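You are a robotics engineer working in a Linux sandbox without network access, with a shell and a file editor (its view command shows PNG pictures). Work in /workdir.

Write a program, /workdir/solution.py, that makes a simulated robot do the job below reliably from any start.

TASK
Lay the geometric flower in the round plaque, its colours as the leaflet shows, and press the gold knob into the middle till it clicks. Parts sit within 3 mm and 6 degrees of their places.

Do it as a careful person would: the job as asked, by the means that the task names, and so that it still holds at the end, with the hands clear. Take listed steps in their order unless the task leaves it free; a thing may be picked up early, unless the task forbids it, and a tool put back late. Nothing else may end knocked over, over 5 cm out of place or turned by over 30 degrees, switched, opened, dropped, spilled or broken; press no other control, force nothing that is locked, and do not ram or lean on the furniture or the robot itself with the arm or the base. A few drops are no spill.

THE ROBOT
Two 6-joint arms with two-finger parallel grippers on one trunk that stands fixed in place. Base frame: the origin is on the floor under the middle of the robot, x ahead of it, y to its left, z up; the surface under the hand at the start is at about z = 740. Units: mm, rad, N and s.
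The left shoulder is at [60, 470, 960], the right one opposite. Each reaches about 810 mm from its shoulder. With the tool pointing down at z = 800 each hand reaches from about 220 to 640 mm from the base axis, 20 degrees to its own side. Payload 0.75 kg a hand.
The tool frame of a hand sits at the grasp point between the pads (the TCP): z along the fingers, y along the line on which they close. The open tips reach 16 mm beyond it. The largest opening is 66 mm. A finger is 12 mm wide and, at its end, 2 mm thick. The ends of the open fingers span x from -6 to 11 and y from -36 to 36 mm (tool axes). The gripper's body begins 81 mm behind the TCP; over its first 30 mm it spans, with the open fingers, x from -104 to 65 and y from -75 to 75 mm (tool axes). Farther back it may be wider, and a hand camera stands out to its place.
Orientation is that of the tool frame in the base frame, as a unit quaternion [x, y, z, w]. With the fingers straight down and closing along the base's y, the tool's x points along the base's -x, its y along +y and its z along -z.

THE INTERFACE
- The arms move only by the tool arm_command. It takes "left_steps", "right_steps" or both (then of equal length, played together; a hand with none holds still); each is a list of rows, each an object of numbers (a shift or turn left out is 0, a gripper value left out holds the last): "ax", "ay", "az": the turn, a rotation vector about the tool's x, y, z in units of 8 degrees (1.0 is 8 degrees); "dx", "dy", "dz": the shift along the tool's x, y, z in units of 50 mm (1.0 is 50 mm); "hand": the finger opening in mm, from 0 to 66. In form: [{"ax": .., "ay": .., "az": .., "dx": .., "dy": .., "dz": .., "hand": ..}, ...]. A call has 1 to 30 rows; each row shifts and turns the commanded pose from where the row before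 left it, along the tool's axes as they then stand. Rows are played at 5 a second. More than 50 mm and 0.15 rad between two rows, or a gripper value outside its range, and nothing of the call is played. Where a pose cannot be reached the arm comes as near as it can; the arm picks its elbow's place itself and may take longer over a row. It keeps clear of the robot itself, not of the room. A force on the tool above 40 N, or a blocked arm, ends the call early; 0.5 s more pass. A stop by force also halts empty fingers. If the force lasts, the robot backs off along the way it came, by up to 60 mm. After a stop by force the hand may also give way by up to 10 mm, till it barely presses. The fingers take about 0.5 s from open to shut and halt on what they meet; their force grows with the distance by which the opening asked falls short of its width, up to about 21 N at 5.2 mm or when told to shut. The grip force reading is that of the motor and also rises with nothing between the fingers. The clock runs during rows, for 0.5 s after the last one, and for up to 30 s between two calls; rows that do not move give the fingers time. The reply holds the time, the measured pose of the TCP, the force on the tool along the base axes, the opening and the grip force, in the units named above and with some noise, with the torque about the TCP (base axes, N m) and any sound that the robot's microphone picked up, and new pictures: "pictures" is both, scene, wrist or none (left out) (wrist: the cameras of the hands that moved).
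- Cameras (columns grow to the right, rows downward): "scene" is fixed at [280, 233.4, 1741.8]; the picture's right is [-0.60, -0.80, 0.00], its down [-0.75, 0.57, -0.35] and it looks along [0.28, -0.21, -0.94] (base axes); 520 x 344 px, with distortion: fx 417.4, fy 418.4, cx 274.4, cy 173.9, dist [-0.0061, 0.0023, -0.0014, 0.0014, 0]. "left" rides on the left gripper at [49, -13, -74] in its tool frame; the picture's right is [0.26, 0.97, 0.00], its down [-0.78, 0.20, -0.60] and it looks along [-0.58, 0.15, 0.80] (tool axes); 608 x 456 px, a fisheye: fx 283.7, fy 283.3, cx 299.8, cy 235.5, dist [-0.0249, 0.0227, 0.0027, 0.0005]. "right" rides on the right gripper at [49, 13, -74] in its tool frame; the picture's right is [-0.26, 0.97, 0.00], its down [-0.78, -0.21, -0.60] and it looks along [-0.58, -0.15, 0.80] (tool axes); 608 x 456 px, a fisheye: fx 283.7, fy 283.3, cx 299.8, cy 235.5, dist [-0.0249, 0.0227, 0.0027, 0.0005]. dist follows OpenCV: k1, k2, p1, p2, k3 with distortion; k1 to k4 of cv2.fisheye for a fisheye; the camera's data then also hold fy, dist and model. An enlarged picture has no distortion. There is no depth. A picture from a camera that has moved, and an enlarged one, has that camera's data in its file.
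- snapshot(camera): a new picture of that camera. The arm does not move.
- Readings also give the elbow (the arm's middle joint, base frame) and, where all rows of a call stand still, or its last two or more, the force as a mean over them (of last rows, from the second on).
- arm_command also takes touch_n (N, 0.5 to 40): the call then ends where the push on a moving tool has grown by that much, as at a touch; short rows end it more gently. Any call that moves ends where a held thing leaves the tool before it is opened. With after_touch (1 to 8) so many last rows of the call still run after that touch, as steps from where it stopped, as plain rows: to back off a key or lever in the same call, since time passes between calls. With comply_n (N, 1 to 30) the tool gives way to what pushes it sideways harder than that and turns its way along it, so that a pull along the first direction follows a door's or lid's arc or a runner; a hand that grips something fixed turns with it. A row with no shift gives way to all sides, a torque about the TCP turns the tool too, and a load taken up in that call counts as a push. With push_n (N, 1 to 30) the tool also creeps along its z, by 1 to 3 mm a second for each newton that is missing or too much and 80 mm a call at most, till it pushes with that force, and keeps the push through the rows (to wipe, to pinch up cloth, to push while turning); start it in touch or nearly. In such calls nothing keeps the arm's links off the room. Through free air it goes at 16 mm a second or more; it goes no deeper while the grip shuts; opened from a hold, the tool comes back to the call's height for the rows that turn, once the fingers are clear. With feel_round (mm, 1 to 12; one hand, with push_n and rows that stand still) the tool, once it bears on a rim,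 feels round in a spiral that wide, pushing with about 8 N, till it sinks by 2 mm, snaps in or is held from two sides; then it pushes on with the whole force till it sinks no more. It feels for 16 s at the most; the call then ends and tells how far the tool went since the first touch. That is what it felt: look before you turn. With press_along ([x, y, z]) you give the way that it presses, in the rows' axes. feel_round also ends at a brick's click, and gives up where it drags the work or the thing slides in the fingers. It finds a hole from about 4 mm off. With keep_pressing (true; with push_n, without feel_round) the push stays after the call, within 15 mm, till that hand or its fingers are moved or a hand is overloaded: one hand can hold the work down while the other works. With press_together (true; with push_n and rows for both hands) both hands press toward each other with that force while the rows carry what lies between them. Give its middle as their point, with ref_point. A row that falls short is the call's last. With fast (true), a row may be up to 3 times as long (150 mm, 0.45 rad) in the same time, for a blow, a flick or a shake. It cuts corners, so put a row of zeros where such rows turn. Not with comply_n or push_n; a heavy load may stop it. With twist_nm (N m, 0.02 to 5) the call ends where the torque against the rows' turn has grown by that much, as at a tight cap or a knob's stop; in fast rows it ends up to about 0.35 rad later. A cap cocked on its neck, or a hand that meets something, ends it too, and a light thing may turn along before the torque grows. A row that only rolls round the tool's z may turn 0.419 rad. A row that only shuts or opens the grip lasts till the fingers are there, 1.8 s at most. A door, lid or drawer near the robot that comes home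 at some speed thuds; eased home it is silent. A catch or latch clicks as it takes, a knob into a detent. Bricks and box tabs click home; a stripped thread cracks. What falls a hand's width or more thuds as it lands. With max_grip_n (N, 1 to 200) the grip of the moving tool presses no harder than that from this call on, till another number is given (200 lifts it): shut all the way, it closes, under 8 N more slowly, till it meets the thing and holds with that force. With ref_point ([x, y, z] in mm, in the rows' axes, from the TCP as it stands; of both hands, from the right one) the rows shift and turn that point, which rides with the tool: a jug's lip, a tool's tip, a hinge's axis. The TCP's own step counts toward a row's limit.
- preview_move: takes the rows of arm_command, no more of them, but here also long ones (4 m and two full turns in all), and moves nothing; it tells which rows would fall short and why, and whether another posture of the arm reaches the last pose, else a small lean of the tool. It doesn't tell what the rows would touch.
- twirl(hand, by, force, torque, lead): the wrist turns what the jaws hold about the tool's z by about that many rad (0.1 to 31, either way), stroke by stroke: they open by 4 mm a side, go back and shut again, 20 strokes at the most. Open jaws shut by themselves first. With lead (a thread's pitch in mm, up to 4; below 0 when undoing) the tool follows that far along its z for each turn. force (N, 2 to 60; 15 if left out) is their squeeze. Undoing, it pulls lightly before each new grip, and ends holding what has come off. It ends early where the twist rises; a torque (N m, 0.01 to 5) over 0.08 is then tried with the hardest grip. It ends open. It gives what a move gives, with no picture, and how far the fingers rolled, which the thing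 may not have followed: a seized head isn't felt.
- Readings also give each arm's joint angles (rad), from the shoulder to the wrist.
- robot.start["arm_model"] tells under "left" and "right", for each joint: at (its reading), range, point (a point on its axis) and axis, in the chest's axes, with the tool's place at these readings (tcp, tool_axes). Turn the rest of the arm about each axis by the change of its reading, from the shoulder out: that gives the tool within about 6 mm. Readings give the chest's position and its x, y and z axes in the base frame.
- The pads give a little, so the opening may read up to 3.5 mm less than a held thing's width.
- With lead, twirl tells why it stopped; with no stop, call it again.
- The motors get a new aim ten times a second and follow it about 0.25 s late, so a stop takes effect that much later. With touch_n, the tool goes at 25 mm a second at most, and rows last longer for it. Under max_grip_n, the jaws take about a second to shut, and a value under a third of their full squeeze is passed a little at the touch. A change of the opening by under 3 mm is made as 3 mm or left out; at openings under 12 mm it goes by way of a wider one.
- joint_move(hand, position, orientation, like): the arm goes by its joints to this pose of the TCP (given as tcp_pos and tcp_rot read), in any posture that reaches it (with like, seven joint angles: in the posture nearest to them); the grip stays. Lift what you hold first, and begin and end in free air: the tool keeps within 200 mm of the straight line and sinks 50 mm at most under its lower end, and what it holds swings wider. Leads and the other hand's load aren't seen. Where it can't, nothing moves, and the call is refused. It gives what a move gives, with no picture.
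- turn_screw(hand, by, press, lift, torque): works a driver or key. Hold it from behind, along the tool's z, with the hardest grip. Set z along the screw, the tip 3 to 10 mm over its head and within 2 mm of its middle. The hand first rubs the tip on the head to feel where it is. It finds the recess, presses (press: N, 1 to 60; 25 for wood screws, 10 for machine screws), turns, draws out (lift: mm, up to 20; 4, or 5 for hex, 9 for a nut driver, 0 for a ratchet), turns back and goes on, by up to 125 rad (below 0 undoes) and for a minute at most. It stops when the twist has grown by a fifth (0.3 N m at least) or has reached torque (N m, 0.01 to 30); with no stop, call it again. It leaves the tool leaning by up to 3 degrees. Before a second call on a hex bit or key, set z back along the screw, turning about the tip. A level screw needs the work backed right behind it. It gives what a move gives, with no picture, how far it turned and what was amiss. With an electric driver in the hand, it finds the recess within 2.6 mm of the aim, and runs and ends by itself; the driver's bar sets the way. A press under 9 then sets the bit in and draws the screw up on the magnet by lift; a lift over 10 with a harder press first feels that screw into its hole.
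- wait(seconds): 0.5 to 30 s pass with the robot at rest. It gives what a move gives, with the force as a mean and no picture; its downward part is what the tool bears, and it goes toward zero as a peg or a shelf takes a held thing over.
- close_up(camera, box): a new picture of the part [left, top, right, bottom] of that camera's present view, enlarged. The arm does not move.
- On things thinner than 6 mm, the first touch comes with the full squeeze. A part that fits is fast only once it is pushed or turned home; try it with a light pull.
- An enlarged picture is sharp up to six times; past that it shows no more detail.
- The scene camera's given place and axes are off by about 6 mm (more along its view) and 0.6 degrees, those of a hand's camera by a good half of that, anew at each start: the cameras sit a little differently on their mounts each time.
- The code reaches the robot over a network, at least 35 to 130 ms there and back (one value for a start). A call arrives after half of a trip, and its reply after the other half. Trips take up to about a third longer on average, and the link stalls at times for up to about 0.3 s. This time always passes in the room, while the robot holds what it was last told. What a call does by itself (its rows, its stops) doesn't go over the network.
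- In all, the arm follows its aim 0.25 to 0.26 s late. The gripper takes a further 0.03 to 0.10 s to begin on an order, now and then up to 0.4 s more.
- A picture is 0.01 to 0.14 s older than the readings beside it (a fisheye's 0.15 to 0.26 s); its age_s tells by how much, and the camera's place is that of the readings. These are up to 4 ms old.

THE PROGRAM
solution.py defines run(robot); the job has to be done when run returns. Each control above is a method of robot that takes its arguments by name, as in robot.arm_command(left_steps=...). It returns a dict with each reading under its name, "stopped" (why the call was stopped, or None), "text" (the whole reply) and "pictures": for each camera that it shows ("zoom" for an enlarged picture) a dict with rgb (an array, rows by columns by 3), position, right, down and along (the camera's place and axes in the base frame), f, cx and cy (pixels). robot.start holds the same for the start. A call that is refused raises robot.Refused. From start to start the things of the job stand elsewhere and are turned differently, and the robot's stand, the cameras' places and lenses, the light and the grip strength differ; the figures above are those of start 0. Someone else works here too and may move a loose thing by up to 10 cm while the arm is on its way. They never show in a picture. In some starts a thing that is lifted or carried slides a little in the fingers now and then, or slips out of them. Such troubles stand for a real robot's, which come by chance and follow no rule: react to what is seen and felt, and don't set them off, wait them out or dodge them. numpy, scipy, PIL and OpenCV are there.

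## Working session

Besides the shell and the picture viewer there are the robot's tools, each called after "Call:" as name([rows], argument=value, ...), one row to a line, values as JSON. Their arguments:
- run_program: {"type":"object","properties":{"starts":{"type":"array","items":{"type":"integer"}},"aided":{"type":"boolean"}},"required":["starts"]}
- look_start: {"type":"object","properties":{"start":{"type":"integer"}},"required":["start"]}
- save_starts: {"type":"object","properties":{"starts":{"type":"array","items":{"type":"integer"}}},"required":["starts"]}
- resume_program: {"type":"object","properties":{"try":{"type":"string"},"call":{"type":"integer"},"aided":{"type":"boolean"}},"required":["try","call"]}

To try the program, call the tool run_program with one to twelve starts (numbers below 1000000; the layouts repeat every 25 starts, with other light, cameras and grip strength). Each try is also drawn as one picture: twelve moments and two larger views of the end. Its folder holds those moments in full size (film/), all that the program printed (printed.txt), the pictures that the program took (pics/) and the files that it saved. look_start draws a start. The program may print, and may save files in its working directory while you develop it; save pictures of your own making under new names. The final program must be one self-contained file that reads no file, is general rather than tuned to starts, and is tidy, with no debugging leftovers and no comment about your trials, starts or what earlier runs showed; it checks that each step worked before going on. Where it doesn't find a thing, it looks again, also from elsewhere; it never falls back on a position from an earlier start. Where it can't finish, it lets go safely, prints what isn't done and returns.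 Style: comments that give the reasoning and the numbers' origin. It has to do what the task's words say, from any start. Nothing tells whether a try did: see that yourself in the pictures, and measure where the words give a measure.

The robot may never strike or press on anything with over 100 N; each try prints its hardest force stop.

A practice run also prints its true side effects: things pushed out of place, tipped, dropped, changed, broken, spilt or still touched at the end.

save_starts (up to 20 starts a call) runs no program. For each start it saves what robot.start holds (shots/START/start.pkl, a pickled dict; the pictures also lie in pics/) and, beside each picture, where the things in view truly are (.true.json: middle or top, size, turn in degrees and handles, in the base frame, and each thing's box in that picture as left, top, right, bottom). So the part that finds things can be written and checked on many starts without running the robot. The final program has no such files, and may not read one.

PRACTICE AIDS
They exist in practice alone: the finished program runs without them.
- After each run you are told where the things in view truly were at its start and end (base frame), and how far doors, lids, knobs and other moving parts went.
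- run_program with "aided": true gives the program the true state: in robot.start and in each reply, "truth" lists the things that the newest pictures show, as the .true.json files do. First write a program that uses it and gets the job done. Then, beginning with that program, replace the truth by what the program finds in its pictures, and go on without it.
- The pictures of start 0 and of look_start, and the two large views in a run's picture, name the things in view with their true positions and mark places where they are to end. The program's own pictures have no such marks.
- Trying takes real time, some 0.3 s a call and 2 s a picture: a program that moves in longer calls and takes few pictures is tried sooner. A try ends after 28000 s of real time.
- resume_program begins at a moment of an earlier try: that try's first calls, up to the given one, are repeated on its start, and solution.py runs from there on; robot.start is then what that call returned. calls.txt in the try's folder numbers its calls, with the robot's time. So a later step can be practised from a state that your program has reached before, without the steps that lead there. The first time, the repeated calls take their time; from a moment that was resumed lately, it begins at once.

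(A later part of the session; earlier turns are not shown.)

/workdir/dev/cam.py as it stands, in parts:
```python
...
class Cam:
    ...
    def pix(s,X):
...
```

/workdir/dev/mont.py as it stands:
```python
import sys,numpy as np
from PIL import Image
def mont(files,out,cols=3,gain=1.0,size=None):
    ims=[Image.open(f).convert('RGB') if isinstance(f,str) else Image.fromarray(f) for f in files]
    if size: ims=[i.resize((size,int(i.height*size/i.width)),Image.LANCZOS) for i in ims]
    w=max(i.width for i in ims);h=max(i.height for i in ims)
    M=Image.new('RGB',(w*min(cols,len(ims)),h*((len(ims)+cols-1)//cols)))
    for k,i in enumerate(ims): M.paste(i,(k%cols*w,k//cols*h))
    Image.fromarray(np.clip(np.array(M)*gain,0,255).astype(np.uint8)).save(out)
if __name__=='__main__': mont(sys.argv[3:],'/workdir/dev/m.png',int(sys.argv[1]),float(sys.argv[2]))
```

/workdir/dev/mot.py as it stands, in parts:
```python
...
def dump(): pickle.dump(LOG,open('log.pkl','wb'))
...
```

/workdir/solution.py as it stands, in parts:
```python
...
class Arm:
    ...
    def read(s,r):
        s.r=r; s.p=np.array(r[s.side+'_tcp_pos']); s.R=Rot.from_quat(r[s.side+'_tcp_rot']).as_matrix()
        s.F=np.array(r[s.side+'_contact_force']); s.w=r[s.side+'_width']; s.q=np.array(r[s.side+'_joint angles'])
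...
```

View /workdir/dev/m.png

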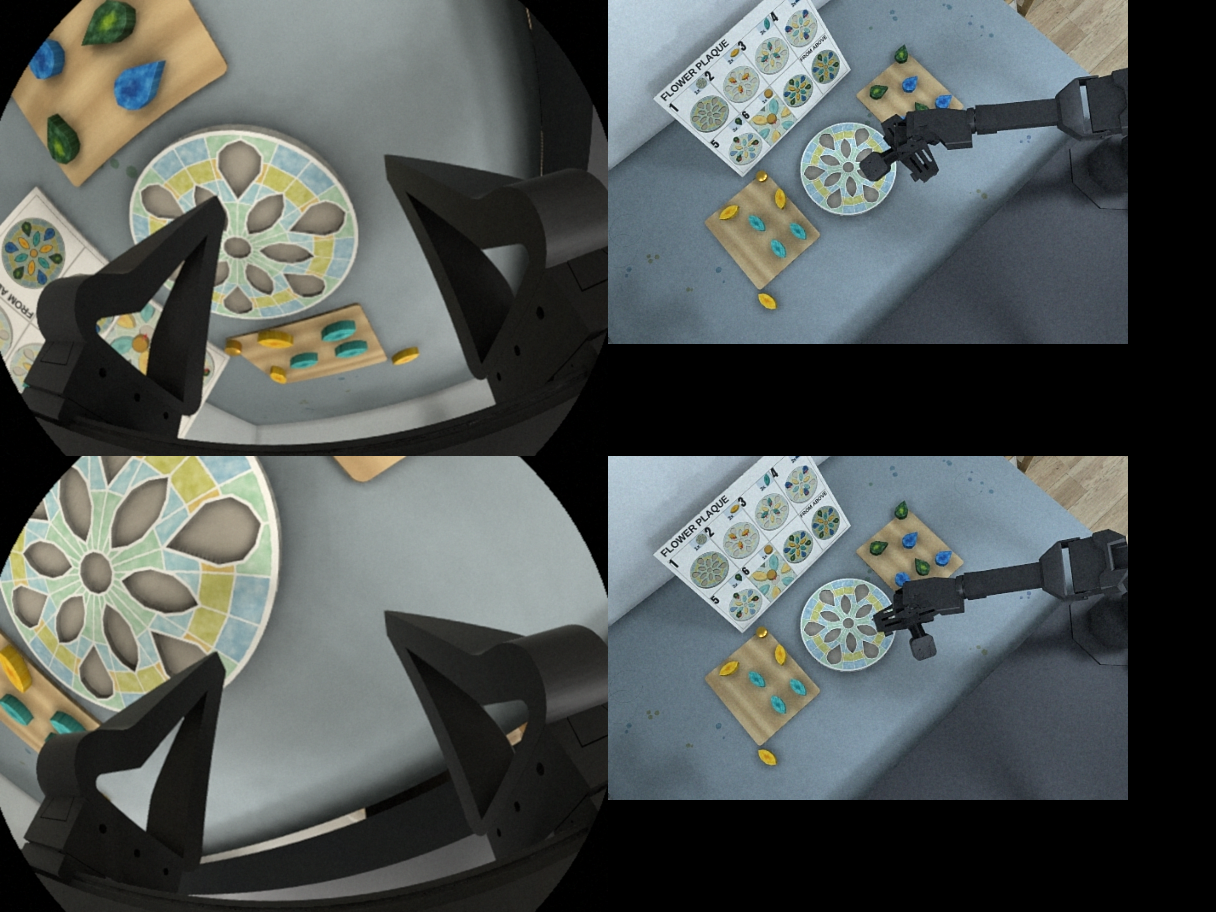

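```bash
cd /workdir/dev; cat > pf.py <<'E'
import numpy as np, cv2, math
from scipy.spatial.transform import Rotation as Rot
from cam import Cam
def rv(v): return Rot.from_rotvec(v).as_matrix()
def Rz(a): return rv([0,0,a])
def mirror(h): 
    h=np.array(h,float); return np.vstack([h,h[-2:0:-1]*[1,-1]])
SLIM=mirror([(79.8,0),(69,8.6),(57.8,13.1),(45.8,13.1),(35,8.6),(24,0)])
WIDE=mirror([(116.5,0),(111,11),(101,18.7),(89,18.7),(59,0)])
HOLE=np.array([(14.9*math.cos(a),14.9*math.sin(a)) for a in np.radians(np.arange(15,375,30))])
def rot2(P,a): return P@Rz(a)[:2,:2].T
def pockets(): return [rot2(SLIM,k*math.pi/3) for k in range(6)]+[rot2(WIDE,(k+.5)*math.pi/3) for k in range(6)]+[HOLE]
def sample_poly(P,step,margin=1.5):
    pts=[];tan=[]
    for a,b in zip(P,np.roll(P,-1,0)):
        L=np.linalg.norm(b-a); t=(b-a)/L; n=max(1,int((L-2*margin)/step)+1)
        for s in (np.linspace(margin,L-margin,n) if n>1 else [L/2]): pts.append(a+t*s); tan.append(t)
    return np.array(pts),np.array(tan)
def edge_model():
    P=[];T=[]
    for p in pockets():
        a,b=sample_poly(p,3); P.append(a);T.append(b)
    P=np.vstack(P);T=np.vstack(T)
    return np.c_[P,np.zeros(len(P))],np.c_[T,np.zeros(len(P))]
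def fit(cam,img,R,t,P,T,ranges=(5,3,1.5,1,0.7)):
    # pose in cam frame; outward normal = T x z
    N=np.cross(T,[0,0,1.])
    for rg in ranges:
        s=np.linspace(-rg-0.6,rg+0.6,int((2*rg+1.2)/0.1)+1)
        X=(P[:,None]+N[:,None]*s[None,:,None])@R.T+t
        uv=cam.pix(X).astype(np.float32)
        prof=cv2.remap(img,uv[...,0],uv[...,1],cv2.INTER_LINEAR,borderValue=np.nan)
        prof=cv2.GaussianBlur(prof,(0,0),sigmaX=2,sigmaY=1e-3)
        g=np.nan_to_num(np.gradient(prof,axis=1))[:,5:-5]; ss=s[5:-5]
        k=np.clip(g.argmax(1),1,len(ss)-2); i=np.arange(len(k))
        a,b,c=g[i,k-1],g[i,k],g[i,k+1]
        off=ss[k]+(s[1]-s[0])*np.clip(0.5*(a-c)/np.minimum(a-2*b+c,-1e-9),-1,1)
        bright=np.nan_to_num(prof[i,np.minimum(k+5+7,len(s)-1)])
        ok=(b>0.3*np.percentile(b,80))&(bright>0.7*np.percentile(bright,80))
        q=cam.pix((P+N*off[:,None])@R.T+t)
        for it in range(4):
            X=P@R.T+t; u=cam.pix(X); e=cam.pix(X+0.1*T@R.T)-u; n=np.c_[e[:,1],-e[:,0]]/np.linalg.norm(e,axis=1)[:,None]
            G=np.stack([((cam.pix(X+0.01*d)-u)*n).sum(1)*100 for d in np.eye(3)],1)
            J=np.c_[G,np.cross(X-t,G)]; r=((q-u)*n).sum(1)
            sc=np.linalg.norm(G,axis=1)
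            w=ok/(1+(r/sc/(0.25*rg+0.05))**2)**2
            d=np.linalg.solve(J.T@(J*w[:,None])+np.diag([1e-2]*3+[10]*3),J.T@(w*r))
            t=t+d[:3];R=rv(d[3:])@R
    return R,t,ok,off
def gray(cam): return cam.rgb.min(2).astype(np.float32)
def rectify(cam,R,t,half=128,res=0.1):
    g=np.arange(-half,half+1e-6,res); X,Y=np.meshgrid(g,g)
    uv=cam.pix(np.stack([X,Y,0*X],-1)@R.T+t).astype(np.float32)
    return cv2.remap(cam.rgb,uv[...,0],uv[...,1],cv2.INTER_CUBIC)
if __name__=='__main__':
    import pickle
    from PIL import Image
    L=pickle.load(open('../runs/004_start1/log.pkl','rb'))
    P,T=edge_model(); acc=[]
    o=pickle.load(open('../runs/003_start1/out.pkl','rb'))
    cams=[Cam(o[6]['pictures']['zoom'])]+[Cam(list(l[4]['pictures'].values())[-1]) for l in L if l[0] in 'cd' and l[0]]
    for c in cams:
        R=c.R.T@Rz(np.radians(-89)); t=c.R.T@(np.array([509,-45,762])-c.pos)
        R,t,ok,off=fit(c,gray(c),R,t,P,T,(6,5,3,3,1.5,1.5,1,1))
        print(ok.sum(),np.std(off[ok]),c.R@t+c.pos,np.degrees(Rot.from_matrix(c.R@R).as_euler('xyz')))
        acc.append((c,R,t))
    pickle.dump(acc,open('acc.pkl','wb'))
    ims=[]
    for c,R,t in [acc[2],acc[4]]:
        for k in range(6):
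            im=rectify(c,R@Rz(k*math.pi/3),t).astype(np.float32)
            im[im.max(2)<50]=np.nan
            ims+= [im[880:1681,1100:],im[::-1][880:1681,1100:]]
    M=np.nan_to_num(np.nanmedian(ims,0))
    pickle.dump(M,open('M.pkl','wb'))
    M=np.clip(M*1.3,0,255).astype(np.uint8).copy()
    for p in pockets(): cv2.polylines(M,[np.round((p*10+[180,400])*16).astype(np.int32)],True,(255,0,0),1,cv2.LINE_AA,4)
    Image.fromarray(M).save('m.png')
E
python3 pf.py 2>&1 | grep -v Warn
```

```text
521 0.41161960916360535 [507.75303819 -41.79582011 766.79573244] [  0.3339726   -0.13955228 -89.19112943]
458 0.4506327729985787 [510.66225685 -38.6056145  753.26909286] [  1.89169958   0.79829706 -90.32800861]
412 0.42919997143061234 [510.89714417 -38.10952206 760.05283361] [  1.98253657   0.98547106 -90.24288486]
416 0.453847862627806 [507.16412235 -39.09268151 753.44923878] [  1.79969713   0.82734432 -90.16953522]
253 0.4371113226220468 [508.6130086  -38.80645301 759.86991668] [  1.80626274   1.01174415 -90.10311153]
```

View /workdir/dev/m.png

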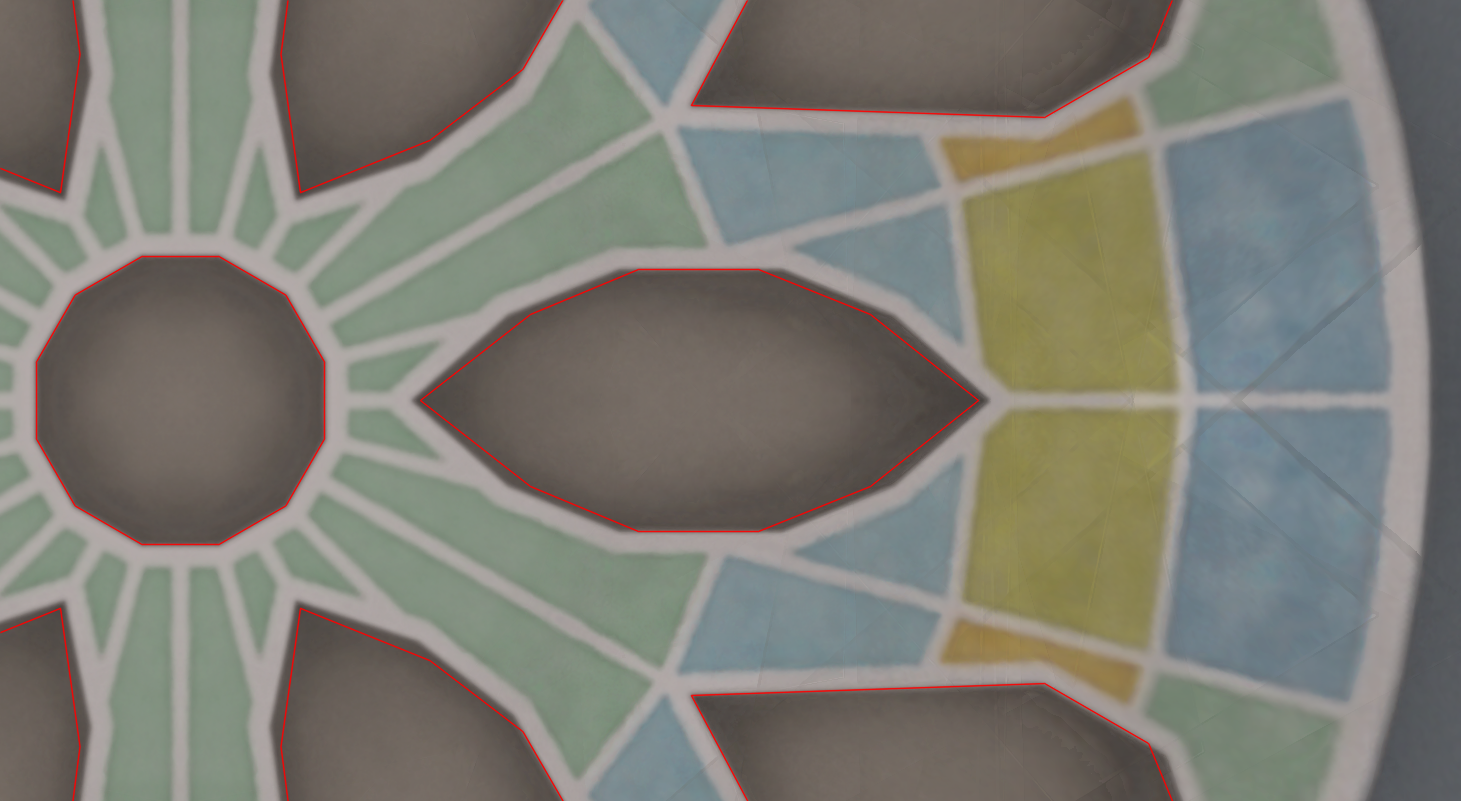

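```bash
cd /workdir/dev; cat > pf2.py <<'E'
import pickle,pf
from pf import *
acc=pickle.load(open('acc.pkl','rb'))
np.set_printoptions(precision=2,suppress=True)
def refine(poly,rots,views):
    lines=[]
    for a,b in zip(poly,np.roll(poly,-1,0)):
        L=np.linalg.norm(b-a);t=(b-a)/L;n=np.array([t[1],-t[0]]); S=np.linspace(1.2,L-1.2,12); s=np.arange(-1.5,1.51,0.05)
        G=a+S[:,None,None]*t+s[None,:,None]*n
        offs=[]
        for c,R,tt in views:
            img=gray(c)
            for k in rots:
              for m in (1,-1):
                X=np.concatenate([G*[1,m],0*G[...,:1]],-1)@(R@Rz(k)).T+tt
                uv=c.pix(X).astype(np.float32); pr=cv2.remap(img,uv[...,0],uv[...,1],cv2.INTER_CUBIC,borderValue=0)
                if pr.min()<35: continue
                pr=cv2.GaussianBlur(pr,(0,0),sigmaX=2,sigmaY=1e-3); g=np.maximum(np.gradient(pr,axis=1),0); g=np.maximum(g-0.5*g.max(1,keepdims=True),0)
                offs.append((g*s).sum(1)/(g.sum(1)+1e-9))
        o=np.median(offs,0); pfit=np.polyfit(S,o,1)
        lines.append((a+n*pfit[1],b+n*np.polyval(pfit,L)))
    V=[]
    for (a,b),(c,d) in zip(lines[-1:]+lines[:-1],lines):
        k=np.linalg.solve(np.c_[b-a,c-d],c-a); V.append(a+k[0]*(b-a))
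    return np.array(V)
views=[acc[2],acc[4]]
for it in range(4):
    r6=np.arange(6)*math.pi/3
    pf.SLIM=refine(pf.SLIM,r6,views); pf.WIDE=refine(pf.WIDE,r6+math.pi/6,views); pf.HOLE=refine(pf.HOLE,r6,views)
    # rim
    rim=[]
    for c,R,t in views[:1]+[acc[0]]:
        a=np.linspace(0,2*np.pi,720); s=np.arange(122,127.5,0.05)
        X=np.stack([np.cos(a)[:,None]*s,np.sin(a)[:,None]*s,0*a[:,None]*s],-1)@R.T+t
        uv=c.pix(X).astype(np.float32); pr=cv2.GaussianBlur(cv2.remap(gray(c),uv[...,0],uv[...,1],cv2.INTER_CUBIC),(0,0),sigmaX=3,sigmaY=1e-3)
        o=s[np.gradient(pr,axis=1).argmin(1)][pr.min(1)>35]; rim.append(np.median(o))
    k=124/rim[0]; print(rim); pf.SLIM*=k;pf.WIDE*=k;pf.HOLE*=k
    P,T=edge_model()
    for i,(c,R,t) in enumerate(acc):
        R,t,ok,off=fit(c,gray(c),R,t,P,T,(1.5,1,1,.7)); acc[i]=(c,R,t); print(ok.sum(),np.std(off[ok]).round(3),c.R@t+c.pos)
    views=[acc[2],acc[4]]
print(pf.SLIM,pf.WIDE,np.linalg.norm(pf.HOLE,axis=1),np.degrees(np.arctan2(pf.HOLE[:,1],pf.HOLE[:,0])))
pickle.dump(acc,open('acc2.pkl','wb'))
ims=[]
for c,R,t in views:
    for k in range(6):
        im=rectify(c,R@Rz(k*math.pi/3),t).astype(np.float32)
        im[im.max(2)<50]=np.nan
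        ims+= [im[1270:1960,1270:],im[::-1][1270:1960,1270:]]
M=np.nan_to_num(np.nanmedian(ims,0)); pickle.dump(M,open('M.pkl','wb'))
g=M.min(2)
for ang in (7.5,):
    r=np.arange(50,126,0.1); pr=np.mean([cv2.remap(g,(10+10*r*np.cos(a))[None].astype(np.float32),(10+10*r*np.sin(a))[None].astype(np.float32),1)[0] for a in np.radians([5,7,9,11])],0)
    for lo,hi in ((74,82),(96,104),(117,125)):
        m=(r>lo)&(r<hi); w=pr[m]>(pr[m].max()+max(pr[m][0],pr[m][-1]))/2; print(r[m][w].min(),r[m][w].max())
r=np.arange(50,60,0.1); pr=np.mean([cv2.remap(g,(10+10*r*np.cos(a))[None].astype(np.float32),(10+10*r*np.sin(a))[None].astype(np.float32),1)[0] for a in np.radians([19,21,23,25])],0); w=pr>(pr.max()+max(pr[0],pr[-1]))/2; print(r[w].min(),r[w].max())
for x,y in ((40,14),(62,19),(88,10),(110,12),(112,40),(85,26)): print(x,y,M[10+10*y,10+10*x])
E
python3 pf2.py 2>&1 | grep -v Warn
```

```text
[np.float64(124.89999999999984), np.float64(124.59999999999985)]
516 0.143 [505.96 -39.45 773.71]
453 0.172 [510.22 -38.95 754.12]
411 0.075 [510.29 -38.65 761.42]
411 0.149 [506.66 -39.47 754.17]
253 0.068 [507.92 -39.39 760.88]
[np.float64(123.99999999999989), np.float64(123.8499999999999)]
540 0.131 [505.93 -39.43 773.78]
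476 0.164 [510.22 -38.92 754.07]
431 0.044 [510.28 -38.65 761.43]
434 0.141 [506.69 -39.45 754.11]
270 0.045 [507.88 -39.42 760.93]
[np.float64(124.04999999999988), np.float64(123.8499999999999)]
540 0.132 [505.89 -39.38 773.94]
476 0.167 [510.21 -38.93 754.1 ]
432 0.043 [510.27 -38.67 761.47]
435 0.14 [506.67 -39.46 754.13]
271 0.051 [507.85 -39.44 760.97]
[np.float64(123.99999999999989), np.float64(123.8499999999999)]
540 0.132 [505.92 -39.42 773.83]
476 0.167 [510.22 -38.91 754.09]
432 0.043 [510.28 -38.66 761.44]
433 0.144 [506.68 -39.45 754.12]
270 0.046 [507.86 -39.43 760.95]
[[ 80.16   0.  ]
 [ 70.75   8.43]
 [ 59.57  13.01]
 [ 43.53  13.01]
 [ 32.4    8.46]
 [ 22.88   0.  ]
 [ 32.4   -8.46]
 [ 43.53 -13.01]
 [ 59.57 -13.01]
 [ 70.75  -8.43]] [[115.65   0.  ]
 [110.51  11.26]
 [102.3   18.44]
 [ 88.1   18.43]
 [ 58.37   0.  ]
 [ 88.1  -18.43]
 [102.3  -18.44]
 [110.51 -11.26]] [14.89 14.89 14.89 14.89 14.89 14.89 14.89 14.89 14.89 14.89 14.89 14.89] [  15.09   44.91   75.09  104.91  135.09  164.91 -164.91 -135.09 -104.91
  -75.09  -44.91  -15.09]
78.0000000000004 79.00000000000041
98.8000000000007 100.1000000000007
119.900000000001 123.70000000000104
54.40000000000006 55.80000000000008
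40 14 [106.5 111.5 102.5]
62 19 [ 97.5 106.5 109.5]
88 10 [110.5 105.5  67.5]
110 12 [ 88. 102. 112.]
112 40 [ 99. 104.  95.]
85 26 [126. 116. 101.]
```

```bash
mkdir -p /workdir/dev/src; cd /workdir/dev; cat > src/10_geom.py <<'E'
import math

import cv2
import numpy as np
from scipy.spatial.transform import Rotation

EX, EY, EZ = np.eye(3)


def unit(v):
    return v / np.linalg.norm(v, axis=-1, keepdims=True)


def turn(vector):
    """Rotation matrix of a rotation vector."""
    return Rotation.from_rotvec(vector).as_matrix()


def turn_vector(matrix):
    return Rotation.from_matrix(matrix).as_rotvec()


def wrap(angle, period=2 * math.pi):
    return (angle + period / 2) % period - period / 2


def heading(v):
    return math.atan2(v[1], v[0])


def level(angle):
    """Horizontal unit vector with this heading."""
    return np.array([math.cos(angle), math.sin(angle), 0.0])


class Pose:
    """A rigid transform: a @ b chains two, a(points) moves points."""

    def __init__(self, R=np.eye(3), p=(0, 0, 0)):
        self.R, self.p = np.array(R, float), np.array(p, float)

    @staticmethod
    def flat(x, y, z, yaw=0.0):
        return Pose(turn(EZ * yaw), (x, y, z))

    def __matmul__(self, other):
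        return Pose(self.R @ other.R, self.R @ other.p + self.p)

    def __call__(self, points):
        return np.asarray(points, float) @ self.R.T + self.p

    def inv(self):
        return Pose(self.R.T, -self.R.T @ self.p)

    def shifted(self, by):
        return Pose(self.R, self.p + by)

    @property
    def yaw(self):
        return heading(self.R[:, 0])

    @property
    def tilt(self):
        return math.acos(np.clip(self.R[2, 2], -1, 1))


class Picture:
    """A picture with its lens model; pose maps camera axes (right, down, along) to the base."""

    def __init__(self, data):
        self.rgb = data["rgb"]
        u, _, vt = np.linalg.svd(np.array([data["right"], data["down"], data["along"]], float).T)
        self.pose = Pose(u @ vt, data["position"])
        self.focal = np.array([data["f"], data.get("fy", data["f"])], float)
        self.middle = np.array([data["cx"], data["cy"]], float)
        self.fisheye = data.get("model") == "fisheye"
        self.dist = np.array(data.get("dist", np.zeros(5)), float)

    def pixels(self, points):
        """Pixels of points given in the camera's frame."""
        xy, z, k = points[..., :2], points[..., 2:], self.dist
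        if self.fisheye:
            r = np.linalg.norm(xy, axis=-1, keepdims=True) + 1e-9
            t = np.arctan2(r, z)
            s = t * t
            xy = xy / r * t * (1 + s * (k[0] + s * (k[1] + s * (k[2] + s * k[3]))))
        else:
            xy = xy / np.maximum(z, 1e-3)
            if k.any():
                s = (xy * xy).sum(-1, keepdims=True)
                skew = np.array([k[3], k[2]])
                xy = xy * (1 + s * (k[0] + s * (k[1] + s * k[4])) + 2 * (xy @ skew)[..., None]) + s * skew
        return xy * self.focal + self.middle

    def sample(self, image, points):
        """Values of the image where a 2-d array of camera-frame points appears; 0 outside."""
        uv = np.clip(self.pixels(points), -9, 9999).astype(np.float32)
        return cv2.remap(image, uv[..., 0], uv[..., 1], cv2.INTER_LINEAR)


class TopView:
    """A picture redrawn on the xy plane of a frame that is given in the camera's frame."""

    def __init__(self, picture, frame, xs, ys, pitch):
        self.corner, self.pitch = np.array([xs[0], ys[0]], float), pitch
        x, y = np.meshgrid(np.arange(xs[0], xs[1], pitch), np.arange(ys[0], ys[1], pitch))
        self.xy = np.stack([x, y], -1)
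        self.rgb = picture.sample(picture.rgb, frame(np.stack([x, y, 0 * x], -1))).astype(np.float32)

    def place(self, column, row):
        return self.corner + self.pitch * np.array([column, row])
E
cat > src/20_shapes.py <<'E'
def mirrored(half):
    """Anticlockwise outline from its upper half, which starts and ends on the x axis."""
    half = np.array(half, float)
    return np.vstack([half, half[-2:0:-1] * [1, -1]])


def regular(radius, corners, phase=0.0):
    a = phase + np.arange(corners) * 2 * math.pi / corners
    return radius * np.c_[np.cos(a), np.sin(a)]


def edge_normals(outline):
    along = unit(np.roll(outline, -1, 0) - outline)
    return np.c_[along[:, 1], -along[:, 0]]


def grown(outline, by):
    """The outline with each edge moved outward."""
    n = edge_normals(outline)
    before = np.roll(n, 1, 0)
    return outline + by * (n + before) / (1 + (n * before).sum(1, keepdims=True))


def lifted(xy, z=0.0):
    return np.c_[xy, np.full(len(xy), z)]


def along_edge(a, b, pitch, margin):
    """Points on a line, kept off its ends, where corners blur the edge."""
    length = np.linalg.norm(b - a)
    count = max(1, int((length - 2 * margin) / pitch) + 1)
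    s = np.linspace(margin, length - margin, count) if count > 1 else np.array([length / 2])
    return a + s[:, None] * (b - a) / length


PLAQUE_RADIUS, PLAQUE_HEIGHT, POCKET_DEPTH = 124.0, 22.0, 6.0
SLIM_POCKET = mirrored([(28.64, 0), (19.18, 8.45), (8.02, 13.01), (-8.02, 13.01), (-19.18, 8.45), (-28.64, 0)])
WIDE_POCKET = mirrored([(20.45, 0), (15.31, 11.26), (7.1, 18.44), (-7.1, 18.44), (-36.83, 0)])
KNOB_HOLE = regular(14.89, 12, math.pi / 12)
SLIM_RING, WIDE_RING = 51.52, 95.2
SIXTH = math.pi / 3
POCKETS = ([(SLIM_POCKET, Pose.flat(*level(k * SIXTH) * SLIM_RING, k * SIXTH)) for k in range(6)]
           + [(WIDE_POCKET, Pose.flat(*level((k + .5) * SIXTH) * WIDE_RING, (k + .5) * SIXTH)) for k in range(6)]
           + [(KNOB_HOLE, Pose())])
E
cat > src/30_plaque.py <<'E'
def peak_offsets(response, steps):
    """Place and height of each row's highest peak, refined by a parabola."""
    rows = np.arange(len(response))
    k = np.clip(response.argmax(1), 1, len(steps) - 2)
    a, b, c = (response[rows, k + d] for d in (-1, 0, 1))
    fine = np.clip(0.5 * (a - c) / np.minimum(a - 2 * b + c, -1e-9), -1, 1)
    return steps[k] + fine * (steps[1] - steps[0]), b, k


def solve_pose(picture, pose, points, tangents, seen, weights, slack, prior=None):
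    """Gauss-Newton steps that lay model edges on the pixels where they were seen.

    Misses are reckoned in mm at the thing and count less and less beyond slack. prior(pose) gives
    further rows (jacobian, residual) for a shift and a turn about the pose's origin.
    """
    for _ in range(4):
        x = pose(points)
        uv = picture.pixels(x)
        t = picture.pixels(x + 0.1 * tangents @ pose.R.T) - uv
        n = np.c_[t[:, 1], -t[:, 0]] / (np.linalg.norm(t, axis=1, keepdims=True) + 1e-9)
        g = np.stack([((picture.pixels(x + 0.01 * e) - uv) * n).sum(1) * 100 for e in np.eye(3)], 1)
        scale = np.linalg.norm(g, axis=1) + 1e-9
        miss = ((seen - uv) * n).sum(1) / scale
        jac = np.c_[g, np.cross(x - pose.p, g)] / scale[:, None]
        w = weights / (1 + (miss / slack) ** 2) ** 2
        h = jac.T @ (jac * w[:, None]) + np.diag([1e-3] * 3 + [1.0] * 3)
        b = jac.T @ (w * miss)
        if prior:
            pj, pr = prior(pose)
            h, b = h + pj.T @ pj, b + pj.T @ pr
        step = np.linalg.solve(h, b)
        pose = Pose(turn(step[3:]) @ pose.R, pose.p + step[:3])
    return pose, miss


def plaque_edges():
    """Sample points with tangents: pocket rims (dark to white), then the middles of grout lines."""
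    rims, lines = [], []
    for outline, place in POCKETS:
        corners = place(lifted(outline))
        for a, b in zip(corners, np.roll(corners, -1, 0)):
            rims += [(p, unit(b - a)) for p in along_edge(a, b, 3.5, 1.8)]
    for k in range(24):
        ray = level(k * SIXTH / 4)
        spans = {0: [(84, 96), (103, 117)], 2: [(26, 52)]}.get(k % 4, [(62, 75), (82, 96), (103, 117)])
        for start, end in spans:
            lines += [(p, ray) for p in along_edge(ray * start, ray * end, 4, 0)]
    for k in range(6):
        for radius, degrees in ((78.5, (7, 10, 13)), (99.45, (3, 6, 9, 12)), (55.1, (20, 24))):
            for a in k * SIXTH + np.radians(np.r_[degrees, -np.array(degrees)]):
                lines.append((radius * level(a), level(a + math.pi / 2)))
    both = np.array(rims + lines)
    return both[:, 0], both[:, 1], np.arange(len(both)) >= len(rims)


PLAQUE_POINTS, PLAQUE_TANGENTS, IS_GROUT = plaque_edges()


def fit_plaque(picture, pose, reaches=(4, 2.5, 1.5, 0.8, 0.6), prior=None):
    """Pose of the plaque's top in the camera's frame, and the number of edge points that agree.

    White grout is bright in all three channels and every tile is dark in one, so the darkest
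    channel shows the lines best.
    """
    white = picture.rgb.min(2).astype(np.float32)
    normals = np.cross(PLAQUE_TANGENTS, EZ)
    pitch, pad = 0.15, 10
    for reach in reaches:
        steps = pitch * np.arange(-int(reach / pitch) - pad, int(reach / pitch) + pad + 1)
        profile = picture.sample(white, pose(PLAQUE_POINTS[:, None] + normals[:, None] * steps[:, None]))
        profile = cv2.GaussianBlur(profile, (13, 1), 1.7)

        def at(k):
            return profile[:, pad + k:profile.shape[1] - pad + k]

        ridge = at(0) + (at(3) + at(-3)) / 2 - at(9) - at(-9) - abs(at(9) - at(-9)) / 2
        response = np.where(IS_GROUT[:, None], ridge / 2, at(2) - at(-2))
        offset, strength, k = peak_offsets(response, steps[pad:-pad])
        crest = profile[np.arange(len(k)), k + pad + np.where(IS_GROUT, 0, 6)]
        bright = np.percentile(crest, 90) + 1
        good = (strength > 0.05 * bright) & (crest > 0.55 * bright)
        if good.sum() < 30:
            return pose, 0
        seen = picture.pixels(pose(PLAQUE_POINTS + normals * offset[:, None]))
        weights = good * np.where(IS_GROUT, 0.4, 1.0)
        pose, miss = solve_pose(picture, pose, PLAQUE_POINTS, PLAQUE_TANGENTS, seen, weights, 0.1 + 0.4 * reach, prior)
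    distance = np.linalg.norm(pose.p)
    return pose, int((good & (abs(miss) < max(0.25, 0.4 * distance / picture.focal[0]))).sum())


def tile_features(rgb):
    """Blue-yellow, green and brightness, such that the light's strength drops out."""
    r, g, b = np.moveaxis(np.log(rgb + 8), -1, 0)
    return np.stack([np.clip(b - r, -0.6, 0.4), 2 * np.clip(g - (r + b) / 2, -0.1, 0.25), 0.6 * (r + g + b) / 3], -1)


def draw_plaque(yaw, pitch):
    """The mosaic from above, in flat colours."""
    half = int(PLAQUE_RADIUS / pitch)
    x, y = np.meshgrid(*[np.arange(-half, half + 1) * pitch] * 2)
    r, beside = np.hypot(x, y), abs(wrap(np.arctan2(y, x) - yaw, SIXTH)) > SIXTH / 4
    green, blue, olive, pocket = (100, 116, 100), (90, 105, 113), (112, 107, 66), (78, 72, 66)
    rgb = np.zeros(x.shape + (3,), np.uint8)
    rgb[:] = blue
    rgb[(r < 55) | ((r > 99) & beside)] = green
    rgb[(r > 78) & (r < 99)] = olive
    for outline, place in POCKETS:
        corners = (Pose.flat(0, 0, 0, yaw) @ place)(lifted(outline))[:, :2] / pitch + half
        cv2.fillConvexPoly(rgb, np.round(corners * 16).astype(np.int32), pocket, cv2.LINE_AA, 4)
    features = tile_features(cv2.GaussianBlur(rgb.astype(np.float32), (0, 0), 0.8))
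    inside = r < PLAQUE_RADIUS - 5
    return ((features - features[inside].mean(0)) * inside[..., None]).astype(np.float32)


def search_plaque(picture, z, xs, ys, pitch=2.5):
    """Best match of the drawn mosaic with the plaque's middle in these ranges, as a base pose."""
    margin = np.array([-1, 1]) * (PLAQUE_RADIUS + pitch)
    view = TopView(picture, picture.pose.inv() @ Pose.flat(0, 0, z), xs + margin, ys + margin, pitch)
    lit = (view.rgb.max(2) > 0.45 * np.percentile(view.rgb.max(2), 90)).astype(np.float32)[..., None]
    features = tile_features(view.rgb)
    mean = cv2.GaussianBlur(features * lit, (0, 0), 25 / pitch) / (cv2.GaussianBlur(lit, (0, 0), 25 / pitch)[..., None] + 1e-3)
    features = (np.clip(features - mean, -0.3, 0.3) * lit).astype(np.float32)
    best = None
    for yaw in np.arange(15) * SIXTH / 15:
        drawn = draw_plaque(yaw, pitch)
        _, score, _, (column, row) = cv2.minMaxLoc(cv2.matchTemplate(features, drawn, cv2.TM_CCORR))
        if best is None or score > best[0]:
            half = len(drawn) // 2
            best = score, Pose.flat(*view.place(column + half, row + half), z, yaw)
    return best[1]
E
cat > build.py <<'E'
import glob,sys
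def source(upto=99,extra=()):
    fs=[f for f in sorted(glob.glob('/workdir/dev/src/*.py')) if int(f.split('/')[-1][:2])<=upto]
    return '\n\n\n'.join(open(f).read().strip('\n') for f in fs+list(extra))+'\n'
if __name__=='__main__':
    a=sys.argv[1:]; upto=int(a[0]) if a else 99
    s=source(upto,a[1:]); compile(s,'solution.py','exec')
    open('/workdir/solution.py','w').write(s)
E
cat > S.py <<'E'
import build as _b, pickle, json, time, glob, sys
from PIL import Image
from mont import mont
_s=_b.source(); open('/workdir/dev/_all.py','w').write(_s)
exec(compile(_s,'/workdir/dev/_all.py','exec'))
np.set_printoptions(precision=2,suppress=True,linewidth=200)
def eul(P): return np.degrees(Rotation.from_matrix(P.R).as_euler('xyz'))
E
cat > k1.py <<'E'
from S import *
for run,c0 in (('006_start13',(516,-12)),('006_start4',(488,-53))):
    L=pickle.load(open(f'../runs/{run}/log.pkl','rb')); out=[]
    for l in L:
        if l[0]!='cal': continue
        side=l[1]; r=l[4]; pic=Picture(r['pictures'][side]); t0=time.time()
        g=search_plaque(pic,762,np.array([-40,40])+c0[0],np.array([-40,40])+c0[1])
        t1=time.time()
        P,n=fit_plaque(pic,pic.pose.inv()@g,(5,4,4,2.5,1.5,.8,.6))
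        B=pic.pose@P; e=eul(B); e[2]=wrap(e[2],60)
        print(side,np.array(r[side+'_tcp_pos']),np.array(r[side+'_joint angles'])[-1],n,B.p-[*c0,762],e,round(t1-t0,2),round(time.time()-t1,2))
        out.append((side,r[side+'_joint angles'],r[side+'_tcp_pos'],r[side+'_tcp_rot'],(pic.pose.R,pic.pose.p),(P.R,P.p),n,l[2],l[3]))
    pickle.dump(out,open(f'kin_{run}.pkl','wb'))
E
python3 k1.py > k1.txt; head -64 k1.txt
```

```text
right [381.8 -42.7 845.4] 0.003 403 [-1.35  7.72 -4.37] [-1.68  0.09 29.65] 0.05 0.06
right [382.4 -39.6 841.5] 1.197 421 [-0.4   7.11 -4.17] [-1.88  0.17 29.67] 0.05 0.05
right [380.  -40.3 847.7] 2.398 476 [-1.12  4.77 -5.06] [-1.69  0.49 29.72] 0.05 0.05
right [378.  -42.6 857. ] 1.201 381 [-0.99  5.7  -4.22] [-1.47  0.35 29.71] 0.05 0.05
right [381.2 -40.7 858.6] 0.003 400 [-2.2   6.08 -4.52] [-1.13  0.33 29.59] 0.05 0.05
right [379.4 -41.  855.2] -1.192 610 [-2.87  6.21 -5.46] [-1.08  0.36 29.76] 0.05 0.05
right [379.6 -41.5 836.3] -2.389 245 [-3.12  5.82 -5.83] [-1.43  0.71 29.82] 0.05 0.05
right [380.2 -40.4 846. ] -1.203 606 [-3.09  6.66 -5.21] [-1.09  0.34 29.72] 0.05 0.06
right [ 460.1 -100.2  837.9] -0.005 467 [-5.17  1.8  -7.05] [-1.29  0.47 29.72] 0.05 0.06
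right [ 460.  -100.2  841.1] 1.196 512 [-4.4   0.56 -7.24] [-1.4   0.57 29.71] 0.05 0.06
right [ 457.3 -102.3  852.5] 2.395 335 [-5.41 -0.9  -7.65] [-1.46  0.81 29.71] 0.05 0.06
right [ 458.7 -100.5  842.8] 1.197 546 [-3.57  1.48 -7.78] [-1.76  0.5  29.72] 0.05 0.05
right [ 458.7 -101.8  869.6] 0.003 487 [-4.83  1.33 -6.99] [-1.5   0.54 29.66] 0.05 0.05
right [ 461.4 -101.2  858.3] -1.201 506 [-6.81  0.74 -7.04] [-1.09  0.63 29.65] 0.05 0.05
right [459.1 -99.8 826.4] -2.391 592 [-6.07  1.28 -8.57] [-1.38  0.86 29.81] 0.05 0.06
right [459.6 -99.9 857.7] -1.199 508 [-6.58  0.66 -6.9 ] [-0.96  0.65 29.64] 0.05 0.05
right [329.8  19.  849.2] 0.003 314 [ 2.2   9.97 -1.75] [-1.48 -0.25 29.53] 0.05 0.05
right [330.1  19.5 847.4] 1.196 454 [ 2.88 10.34 -1.1 ] [-1.75 -0.07 29.63] 0.05 0.05
right [330.5  20.7 833.3] 2.403 283 [ 2.48  8.93 -2.2 ] [-1.76  0.2  29.72] 0.05 0.06
right [333.3  19.2 854.8] 1.208 444 [ 2.13  8.35 -1.74] [-1.35  0.17 29.58] 0.05 0.06
right [330.9  18.9 849.2] 0.009 305 [ 1.77 10.5  -1.8 ] [-1.49 -0.07 29.69] 0.05 0.06
right [333.   19.1 860.5] -1.19 360 [ 0.02  8.64 -3.42] [-0.97  0.25 29.67] 0.05 0.06
right [330.7  19.3 858.3] -2.396 51 [ 0.5   7.55 -2.38] [-1.54  0.05 29.71] 0.05 0.05
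right [331.5  19.  842.4] -1.197 331 [ 0.2  10.16 -3.26] [-1.14  0.12 29.75] 0.05 0.05
right [ 479.  -181.1  829.7] -0.005 244 [-9.98  1.01 -9.96] [-1.37  0.7  29.89] 0.05 0.06
right [ 476.8 -182.2  851.4] 1.211 324 [ -8.61  -0.87 -10.54] [-1.54  0.73 29.77] 0.05 0.06
right [ 481.8 -178.1  844.5] 2.4 203 [ -9.19  -2.18 -11.68] [-1.76  1.2  29.78] 0.05 0.05
right [ 480.1 -180.4  841.1] 1.21 301 [-10.06  -1.36  -9.5 ] [-1.19  0.77 29.86] 0.05 0.05
right [ 479.3 -179.1  863.1] 0.014 297 [-9.31 -0.26 -9.68] [-1.36  0.68 29.78] 0.05 0.05
right [ 479.9 -180.3  875.2] -1.19 423 [-11.37  -1.03  -8.93] [-1.18  0.73 29.77] 0.04 0.05
right [ 479.3 -180.4  845.8] -2.395 496 [-12.45  -1.9   -9.23] [-0.75  1.11 29.83] 0.05 0.05
right [ 479.4 -181.1  853.2] -1.197 420 [-11.1   -0.22  -9.65] [-1.22  0.82 29.76] 0.05 0.05
left [380.3  42.1 874.1] -0.002 514 [-5.17  7.14 -2.37] [ 0.04  2.76 29.34] 0.05 0.05
left [379.2  40.2 836.2] -1.194 645 [-3.05 11.42 -3.25] [-0.14  2.79 29.78] 0.05 0.05
left [378.8  40.1 860.2] -2.398 284 [-3.04 11.79 -3.93] [-0.2   3.29 29.62] 0.05 0.05
left [379.4  39.1 839.6] -1.211 653 [-3.74 11.26 -3.02] [-0.18  2.84 29.68] 0.05 0.05
left [377.5  41.5 861.1] -0.005 493 [-4.76  7.97 -2.43] [ 0.07  2.75 29.47] 0.05 0.06
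left [379.3  38.9 861.8] 1.194 414 [-2.76  7.16 -3.19] [ 0.2  2.8 29.3] 0.05 0.05
left [380.8  41.4 854.8] 2.388 549 [-0.8  10.86 -3.84] [ 0.34  3.15 29.71] 0.05 0.05
left [379.4  42.9 860. ] 1.199 485 [-1.49  8.82 -3.25] [ 0.19  2.85 29.64] 0.04 0.05
left [459.3  98.7 865.1] -0.002 500 [-0.63  2.44  3.38] [-0.5   2.8  29.27] 0.05 0.05
left [459.8  99.7 870.1] -1.201 530 [-1.74  3.7   3.82] [-0.72  2.87 29.15] 0.04 0.05
left [458.8  99.4 874. ] -2.398 658 [-1.04  4.75  3.81] [-0.78  3.13 29.13] 0.04 0.05
left [458.6 100.3 864.7] -1.211 521 [-1.4   3.84  3.76] [-0.69  2.85 29.2 ] 0.05 0.05
left [457.9 101.  839.9] -0.005 478 [1.05 3.56 2.9 ] [-0.51  2.76 29.41] 0.05 0.05
left [458.6 101.  859.5] 1.196 519 [1.73 2.86 2.66] [-0.33  2.79 29.29] 0.04 0.05
left [459.3  99.1 853.4] 2.391 255 [1.86 4.7  2.58] [-0.24  3.19 29.26] 0.05 0.05
left [457.  100.2 834.2] 1.196 487 [3.51 4.54 2.29] [-0.25  2.76 29.62] 0.05 0.05
left [331.2 -18.6 839.5] 0.002 397 [-7.21 12.22 -6.57] [ 0.42  2.76 29.56] 0.05 0.05
left [330.3 -18.2 839. ] -1.196 362 [-7.32 13.56 -7.34] [ 0.21  2.9  29.55] 0.05 0.05
left [331.9 -20.  866.2] -2.4 82 [-7.82 12.57 -8.22] [ 0.33  3.44 29.23] 0.05 0.05
left [331.3 -18.  863.7] -1.204 404 [-8.61 12.49 -7.06] [ 0.13  2.86 29.42] 0.05 0.05
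left [330.2 -20.5 874.3] -0.003 437 [-9.29  9.72 -6.4 ] [ 0.46  2.83 29.14] 0.05 0.05
left [330.2 -21.1 862.1] 1.194 563 [-7.21  9.33 -6.85] [ 0.61  2.89 29.09] 0.05 0.05
left [329.2 -18.7 866.9] 2.393 443 [-6.42 10.76 -7.9 ] [ 0.69  3.11 29.11] 0.05 0.05
left [331.5 -21.4 848. ] 1.196 567 [-6.21  9.46 -8.32] [ 0.78  2.76 28.98] 0.05 0.05
left [479.9 179.7 835.1] 0.0 220 [8.44 3.88 6.55] [-0.8   2.54 29.93] 0.05 0.05
left [481.3 179.9 867.2] -1.208 494 [3.97 2.39 8.21] [-1.15  2.66 29.45] 0.05 0.05
left [479.7 179.1 840.9] -2.405 606 [6.79 6.19 7.69] [-1.16  2.95 29.79] 0.05 0.05
left [477.6 179.9 852. ] -1.215 489 [5.42 4.26 7.92] [-1.09  2.7  29.65] 0.05 0.05
left [480.1 180.7 850.1] -0.014 255 [8.48 3.2  6.5 ] [-0.89  2.57 29.98] 0.05 0.05
left [479.6 178.9 867.4] 1.187 325 [7.54 2.14 6.82] [-0.62  2.72 29.63] 0.05 0.05
left [480.6 177.2 855.4] 2.382 51 [8.07 4.69 7.21] [-0.51  3.22 29.67] 0.05 0.05
left [480.1 179.6 837.2] 1.189 249 [8.13 3.14 5.66] [-0.55  2.82 29.54] 0.05 0.05
```

```bash
cd /workdir/dev; cat > k2.py <<'E'
from S import *
from scipy.optimize import least_squares
am=pickle.load(open('../shots/13/start.pkl','rb'))['arm_model']
def fk(m,q):
    T=Pose()
    for k in range(7):
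        a=np.array(m['axis'][k],float)
        if not a.any(): continue
        R=turn(unit(a)*(q[k]-m['at'][k])); p=np.array(m['point'][k]); T=T@Pose(R,p-R@p)
    u,_,vt=np.linalg.svd(np.array(m['tool_axes']).T)
    return Pose(p=(0,0,960))@T@Pose(u@vt,m['tcp'])
for run,c0,yaw,st in (('006_start13',(516,-12),-94,13),('006_start4',(488,-53),1,4)):
    am=pickle.load(open(f'../shots/{st}/start.pkl','rb'))['arm_model']
    D=pickle.load(open(f'kin_{run}.pkl','rb'))
    for side in ('right','left'):
        d=[x for x in D if x[0]==side and x[6]>200]
        Ts=[Pose(Rotation.from_quat(x[3]).as_matrix(),x[2]) for x in d]
        print(side,'fk err',np.abs([fk(am[side],x[1]).p-T.p for x,T in zip(d,Ts)]).max(0))
        Cs=[T.inv()@Pose(*x[4]) for T,x in zip(Ts,d)]; C=Cs[0]; print('cam in tool',np.mean([c.p for c in Cs],0),np.std([c.p for c in Cs],0))
        Ps=[]
        for x in d:
            P=Pose(*x[5]); B=Pose(*x[4])@P; k=round((np.radians(yaw)-B.yaw)/SIXTH); Ps.append(P@Pose.flat(0,0,0,k*SIXTH))
        W=Pose.flat(*c0,762,np.radians(yaw))
        E=[]
        for T,P,x in zip(Ts,Ps,d):
            true=W@P.inv()@C.inv(); E.append(np.r_[true.p-T.p,np.degrees(turn_vector(true.R@T.R.T))])
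        print('true-read tcp mean',np.mean(E,0),'std',np.std(E,0))
        def res(v,mode):
            out=[]
            for T,P,x in zip(Ts,Ps,d):
                q=np.array(x[1]); dq=np.r_[v[0],v[1],0,v[2:6]]*0.01
                Tt=fk(am[side],q+dq)@fk(am[side],q).inv()@T if mode!=2 else Pose(turn(v[:3]*0.01)@T.R,T.p+v[3:6])
                Tt=Tt.shifted(v[12:15])
                true=W@P.inv()@(Pose(turn(v[6:9]*0.01),v[9:12])@C).inv()
                out.append(np.r_[true.p-Tt.p,np.degrees(turn_vector(true.R@Tt.R.T))*3])
            return np.r_[np.ravel(out),v[6:9]*1,v[9:12]*0.1,v[12:15]*(100 if mode!=1 else 0.05)]
        for mode in (0,1,2):
            s=least_squares(res,np.zeros(15),args=(mode,)); r=s.fun[:-9].reshape(-1,6)
            print(' mode',mode,'dq deg',np.degrees(s.x[:6]*0.01),'cam',np.degrees(s.x[6:9]*.01),s.x[9:12],s.x[12:],'res',r.std(0)/[1,1,1,3,3,3])
E
python3 k2.py
```

```text
right fk err [0.66 0.5  0.88]
cam in tool [ 48.6   13.04 -74.24] [0.37 0.32 0.16]
true-read tcp mean [-0.39  0.39  5.05  1.45  0.21 -3.69] std [1.49 1.12 0.44 0.32 0.42 0.09]
 mode 0 dq deg [-0.17 -0.53  1.01  0.79 -1.53  3.26] cam [0.04 0.37 0.  ] [ 0.94 -1.25 -4.78] [0. 0. 0.] res [0.79 0.22 0.36 0.11 0.09 0.07]
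 mode 1 dq deg [-0.35 -0.85  2.24  0.82 -2.43  3.05] cam [ 0.04  0.36 -0.  ] [ 1.02 -1.25 -0.5 ] [0.48 2.95 7.4 ] res [0.25 0.3  0.34 0.11 0.08 0.06]
 mode 2 dq deg [ 1.43  0.03 -2.62  0.18  1.   -1.7 ] cam [0.01 0.38 1.09] [ 0.96 -1.26 -8.18] [ 0. -0.  0.] res [0.67 0.25 0.47 0.14 0.29 0.1 ]
left fk err [0.65 0.58 0.84]
cam in tool [ 48.6  -12.89 -74.44] [0.2  0.22 0.15]
true-read tcp mean [ 1.87 -3.26 -1.73  1.54 -2.41 -3.44] std [1.37 1.5  0.4  0.49 0.37 0.28]
 mode 0 dq deg [ 1.16  0.61 -0.54 -3.04 -0.55 -1.27] cam [0.34 0.03 0.  ] [ 0.19  1.94 -0.82] [ 0. -0. -0.] res [0.6  0.87 0.42 0.07 0.09 0.08]
 mode 1 dq deg [ 1.64 -0.86  1.58 -3.1  -1.17 -0.75] cam [ 0.33  0.04 -0.  ] [0.24 1.95 5.86] [ 6.69 -1.57  3.68] res [0.25 0.3  0.4  0.07 0.09 0.08]
 mode 2 dq deg [ 1.59 -2.49 -3.2   0.94 -2.19 -2.45] cam [0.34 0.03 0.23] [ 0.15  1.98 -2.52] [-0.  0.  0.] res [0.4  0.69 0.4  0.44 0.28 0.28]
right fk err [0.76 0.64 0.84]
cam in tool [ 48.36  12.94 -74.31] [0.45 0.56 0.19]
true-read tcp mean [ 4.41 -0.89 -6.05 -3.92 -0.88  0.4 ] std [3.35 2.56 0.78 0.42 0.71 0.26]
 mode 0 dq deg [ 0.76  2.5  -2.72 -3.78  2.49  1.71] cam [-0.2   0.45 -0.02] [-3.58  1.55 -3.6 ] [0. 0. 0.] res [1.87 1.2  0.55 0.11 0.11 0.08]
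 mode 1 dq deg [ 1.09 -0.13  1.56 -3.87  0.9   2.16] cam [-0.2   0.43 -0.01] [-3.47  1.61  6.42] [9.53 7.14 7.12] res [0.35 0.38 0.52 0.1  0.13 0.08]
 mode 2 dq deg [-3.89 -1.02  0.66  2.32 -1.07 -3.57] cam [-0.18  0.44  0.27] [-3.42  1.48 -0.09] [-0. -0.  0.] res [1.93 1.1  0.78 0.2  0.66 0.24]
left fk err [0.44 0.6  0.75]
cam in tool [ 48.57 -12.76 -74.6 ] [0.32 0.2  0.18]
true-read tcp mean [-0.92 -4.96 -2.3  -1.99 -0.67 -1.02] std [1.97 2.15 0.77 0.2  0.36 0.13]
 mode 0 dq deg [-0.06 -0.86  1.24  1.08 -2.28 -1.49] cam [-0.19 -0.07 -0.01] [ 0.32 -3.03  4.76] [0. 0. 0.] res [0.25 0.34 0.48 0.08 0.09 0.08]
 mode 1 dq deg [ 0.11 -0.85  1.58  1.07 -2.64 -1.33] cam [-0.19 -0.06 -0.01] [ 0.31 -3.08  7.43] [1.38 0.9  4.4 ] res [0.27 0.28 0.44 0.08 0.1  0.08]
 mode 2 dq deg [-2.04 -0.59 -0.85  0.   -2.5   0.14] cam [-0.21  0.01  0.19] [ 0.43 -3.04  2.53] [ 0. -0. -0.] res [0.64 0.32 0.68 0.16 0.32 0.13]
```

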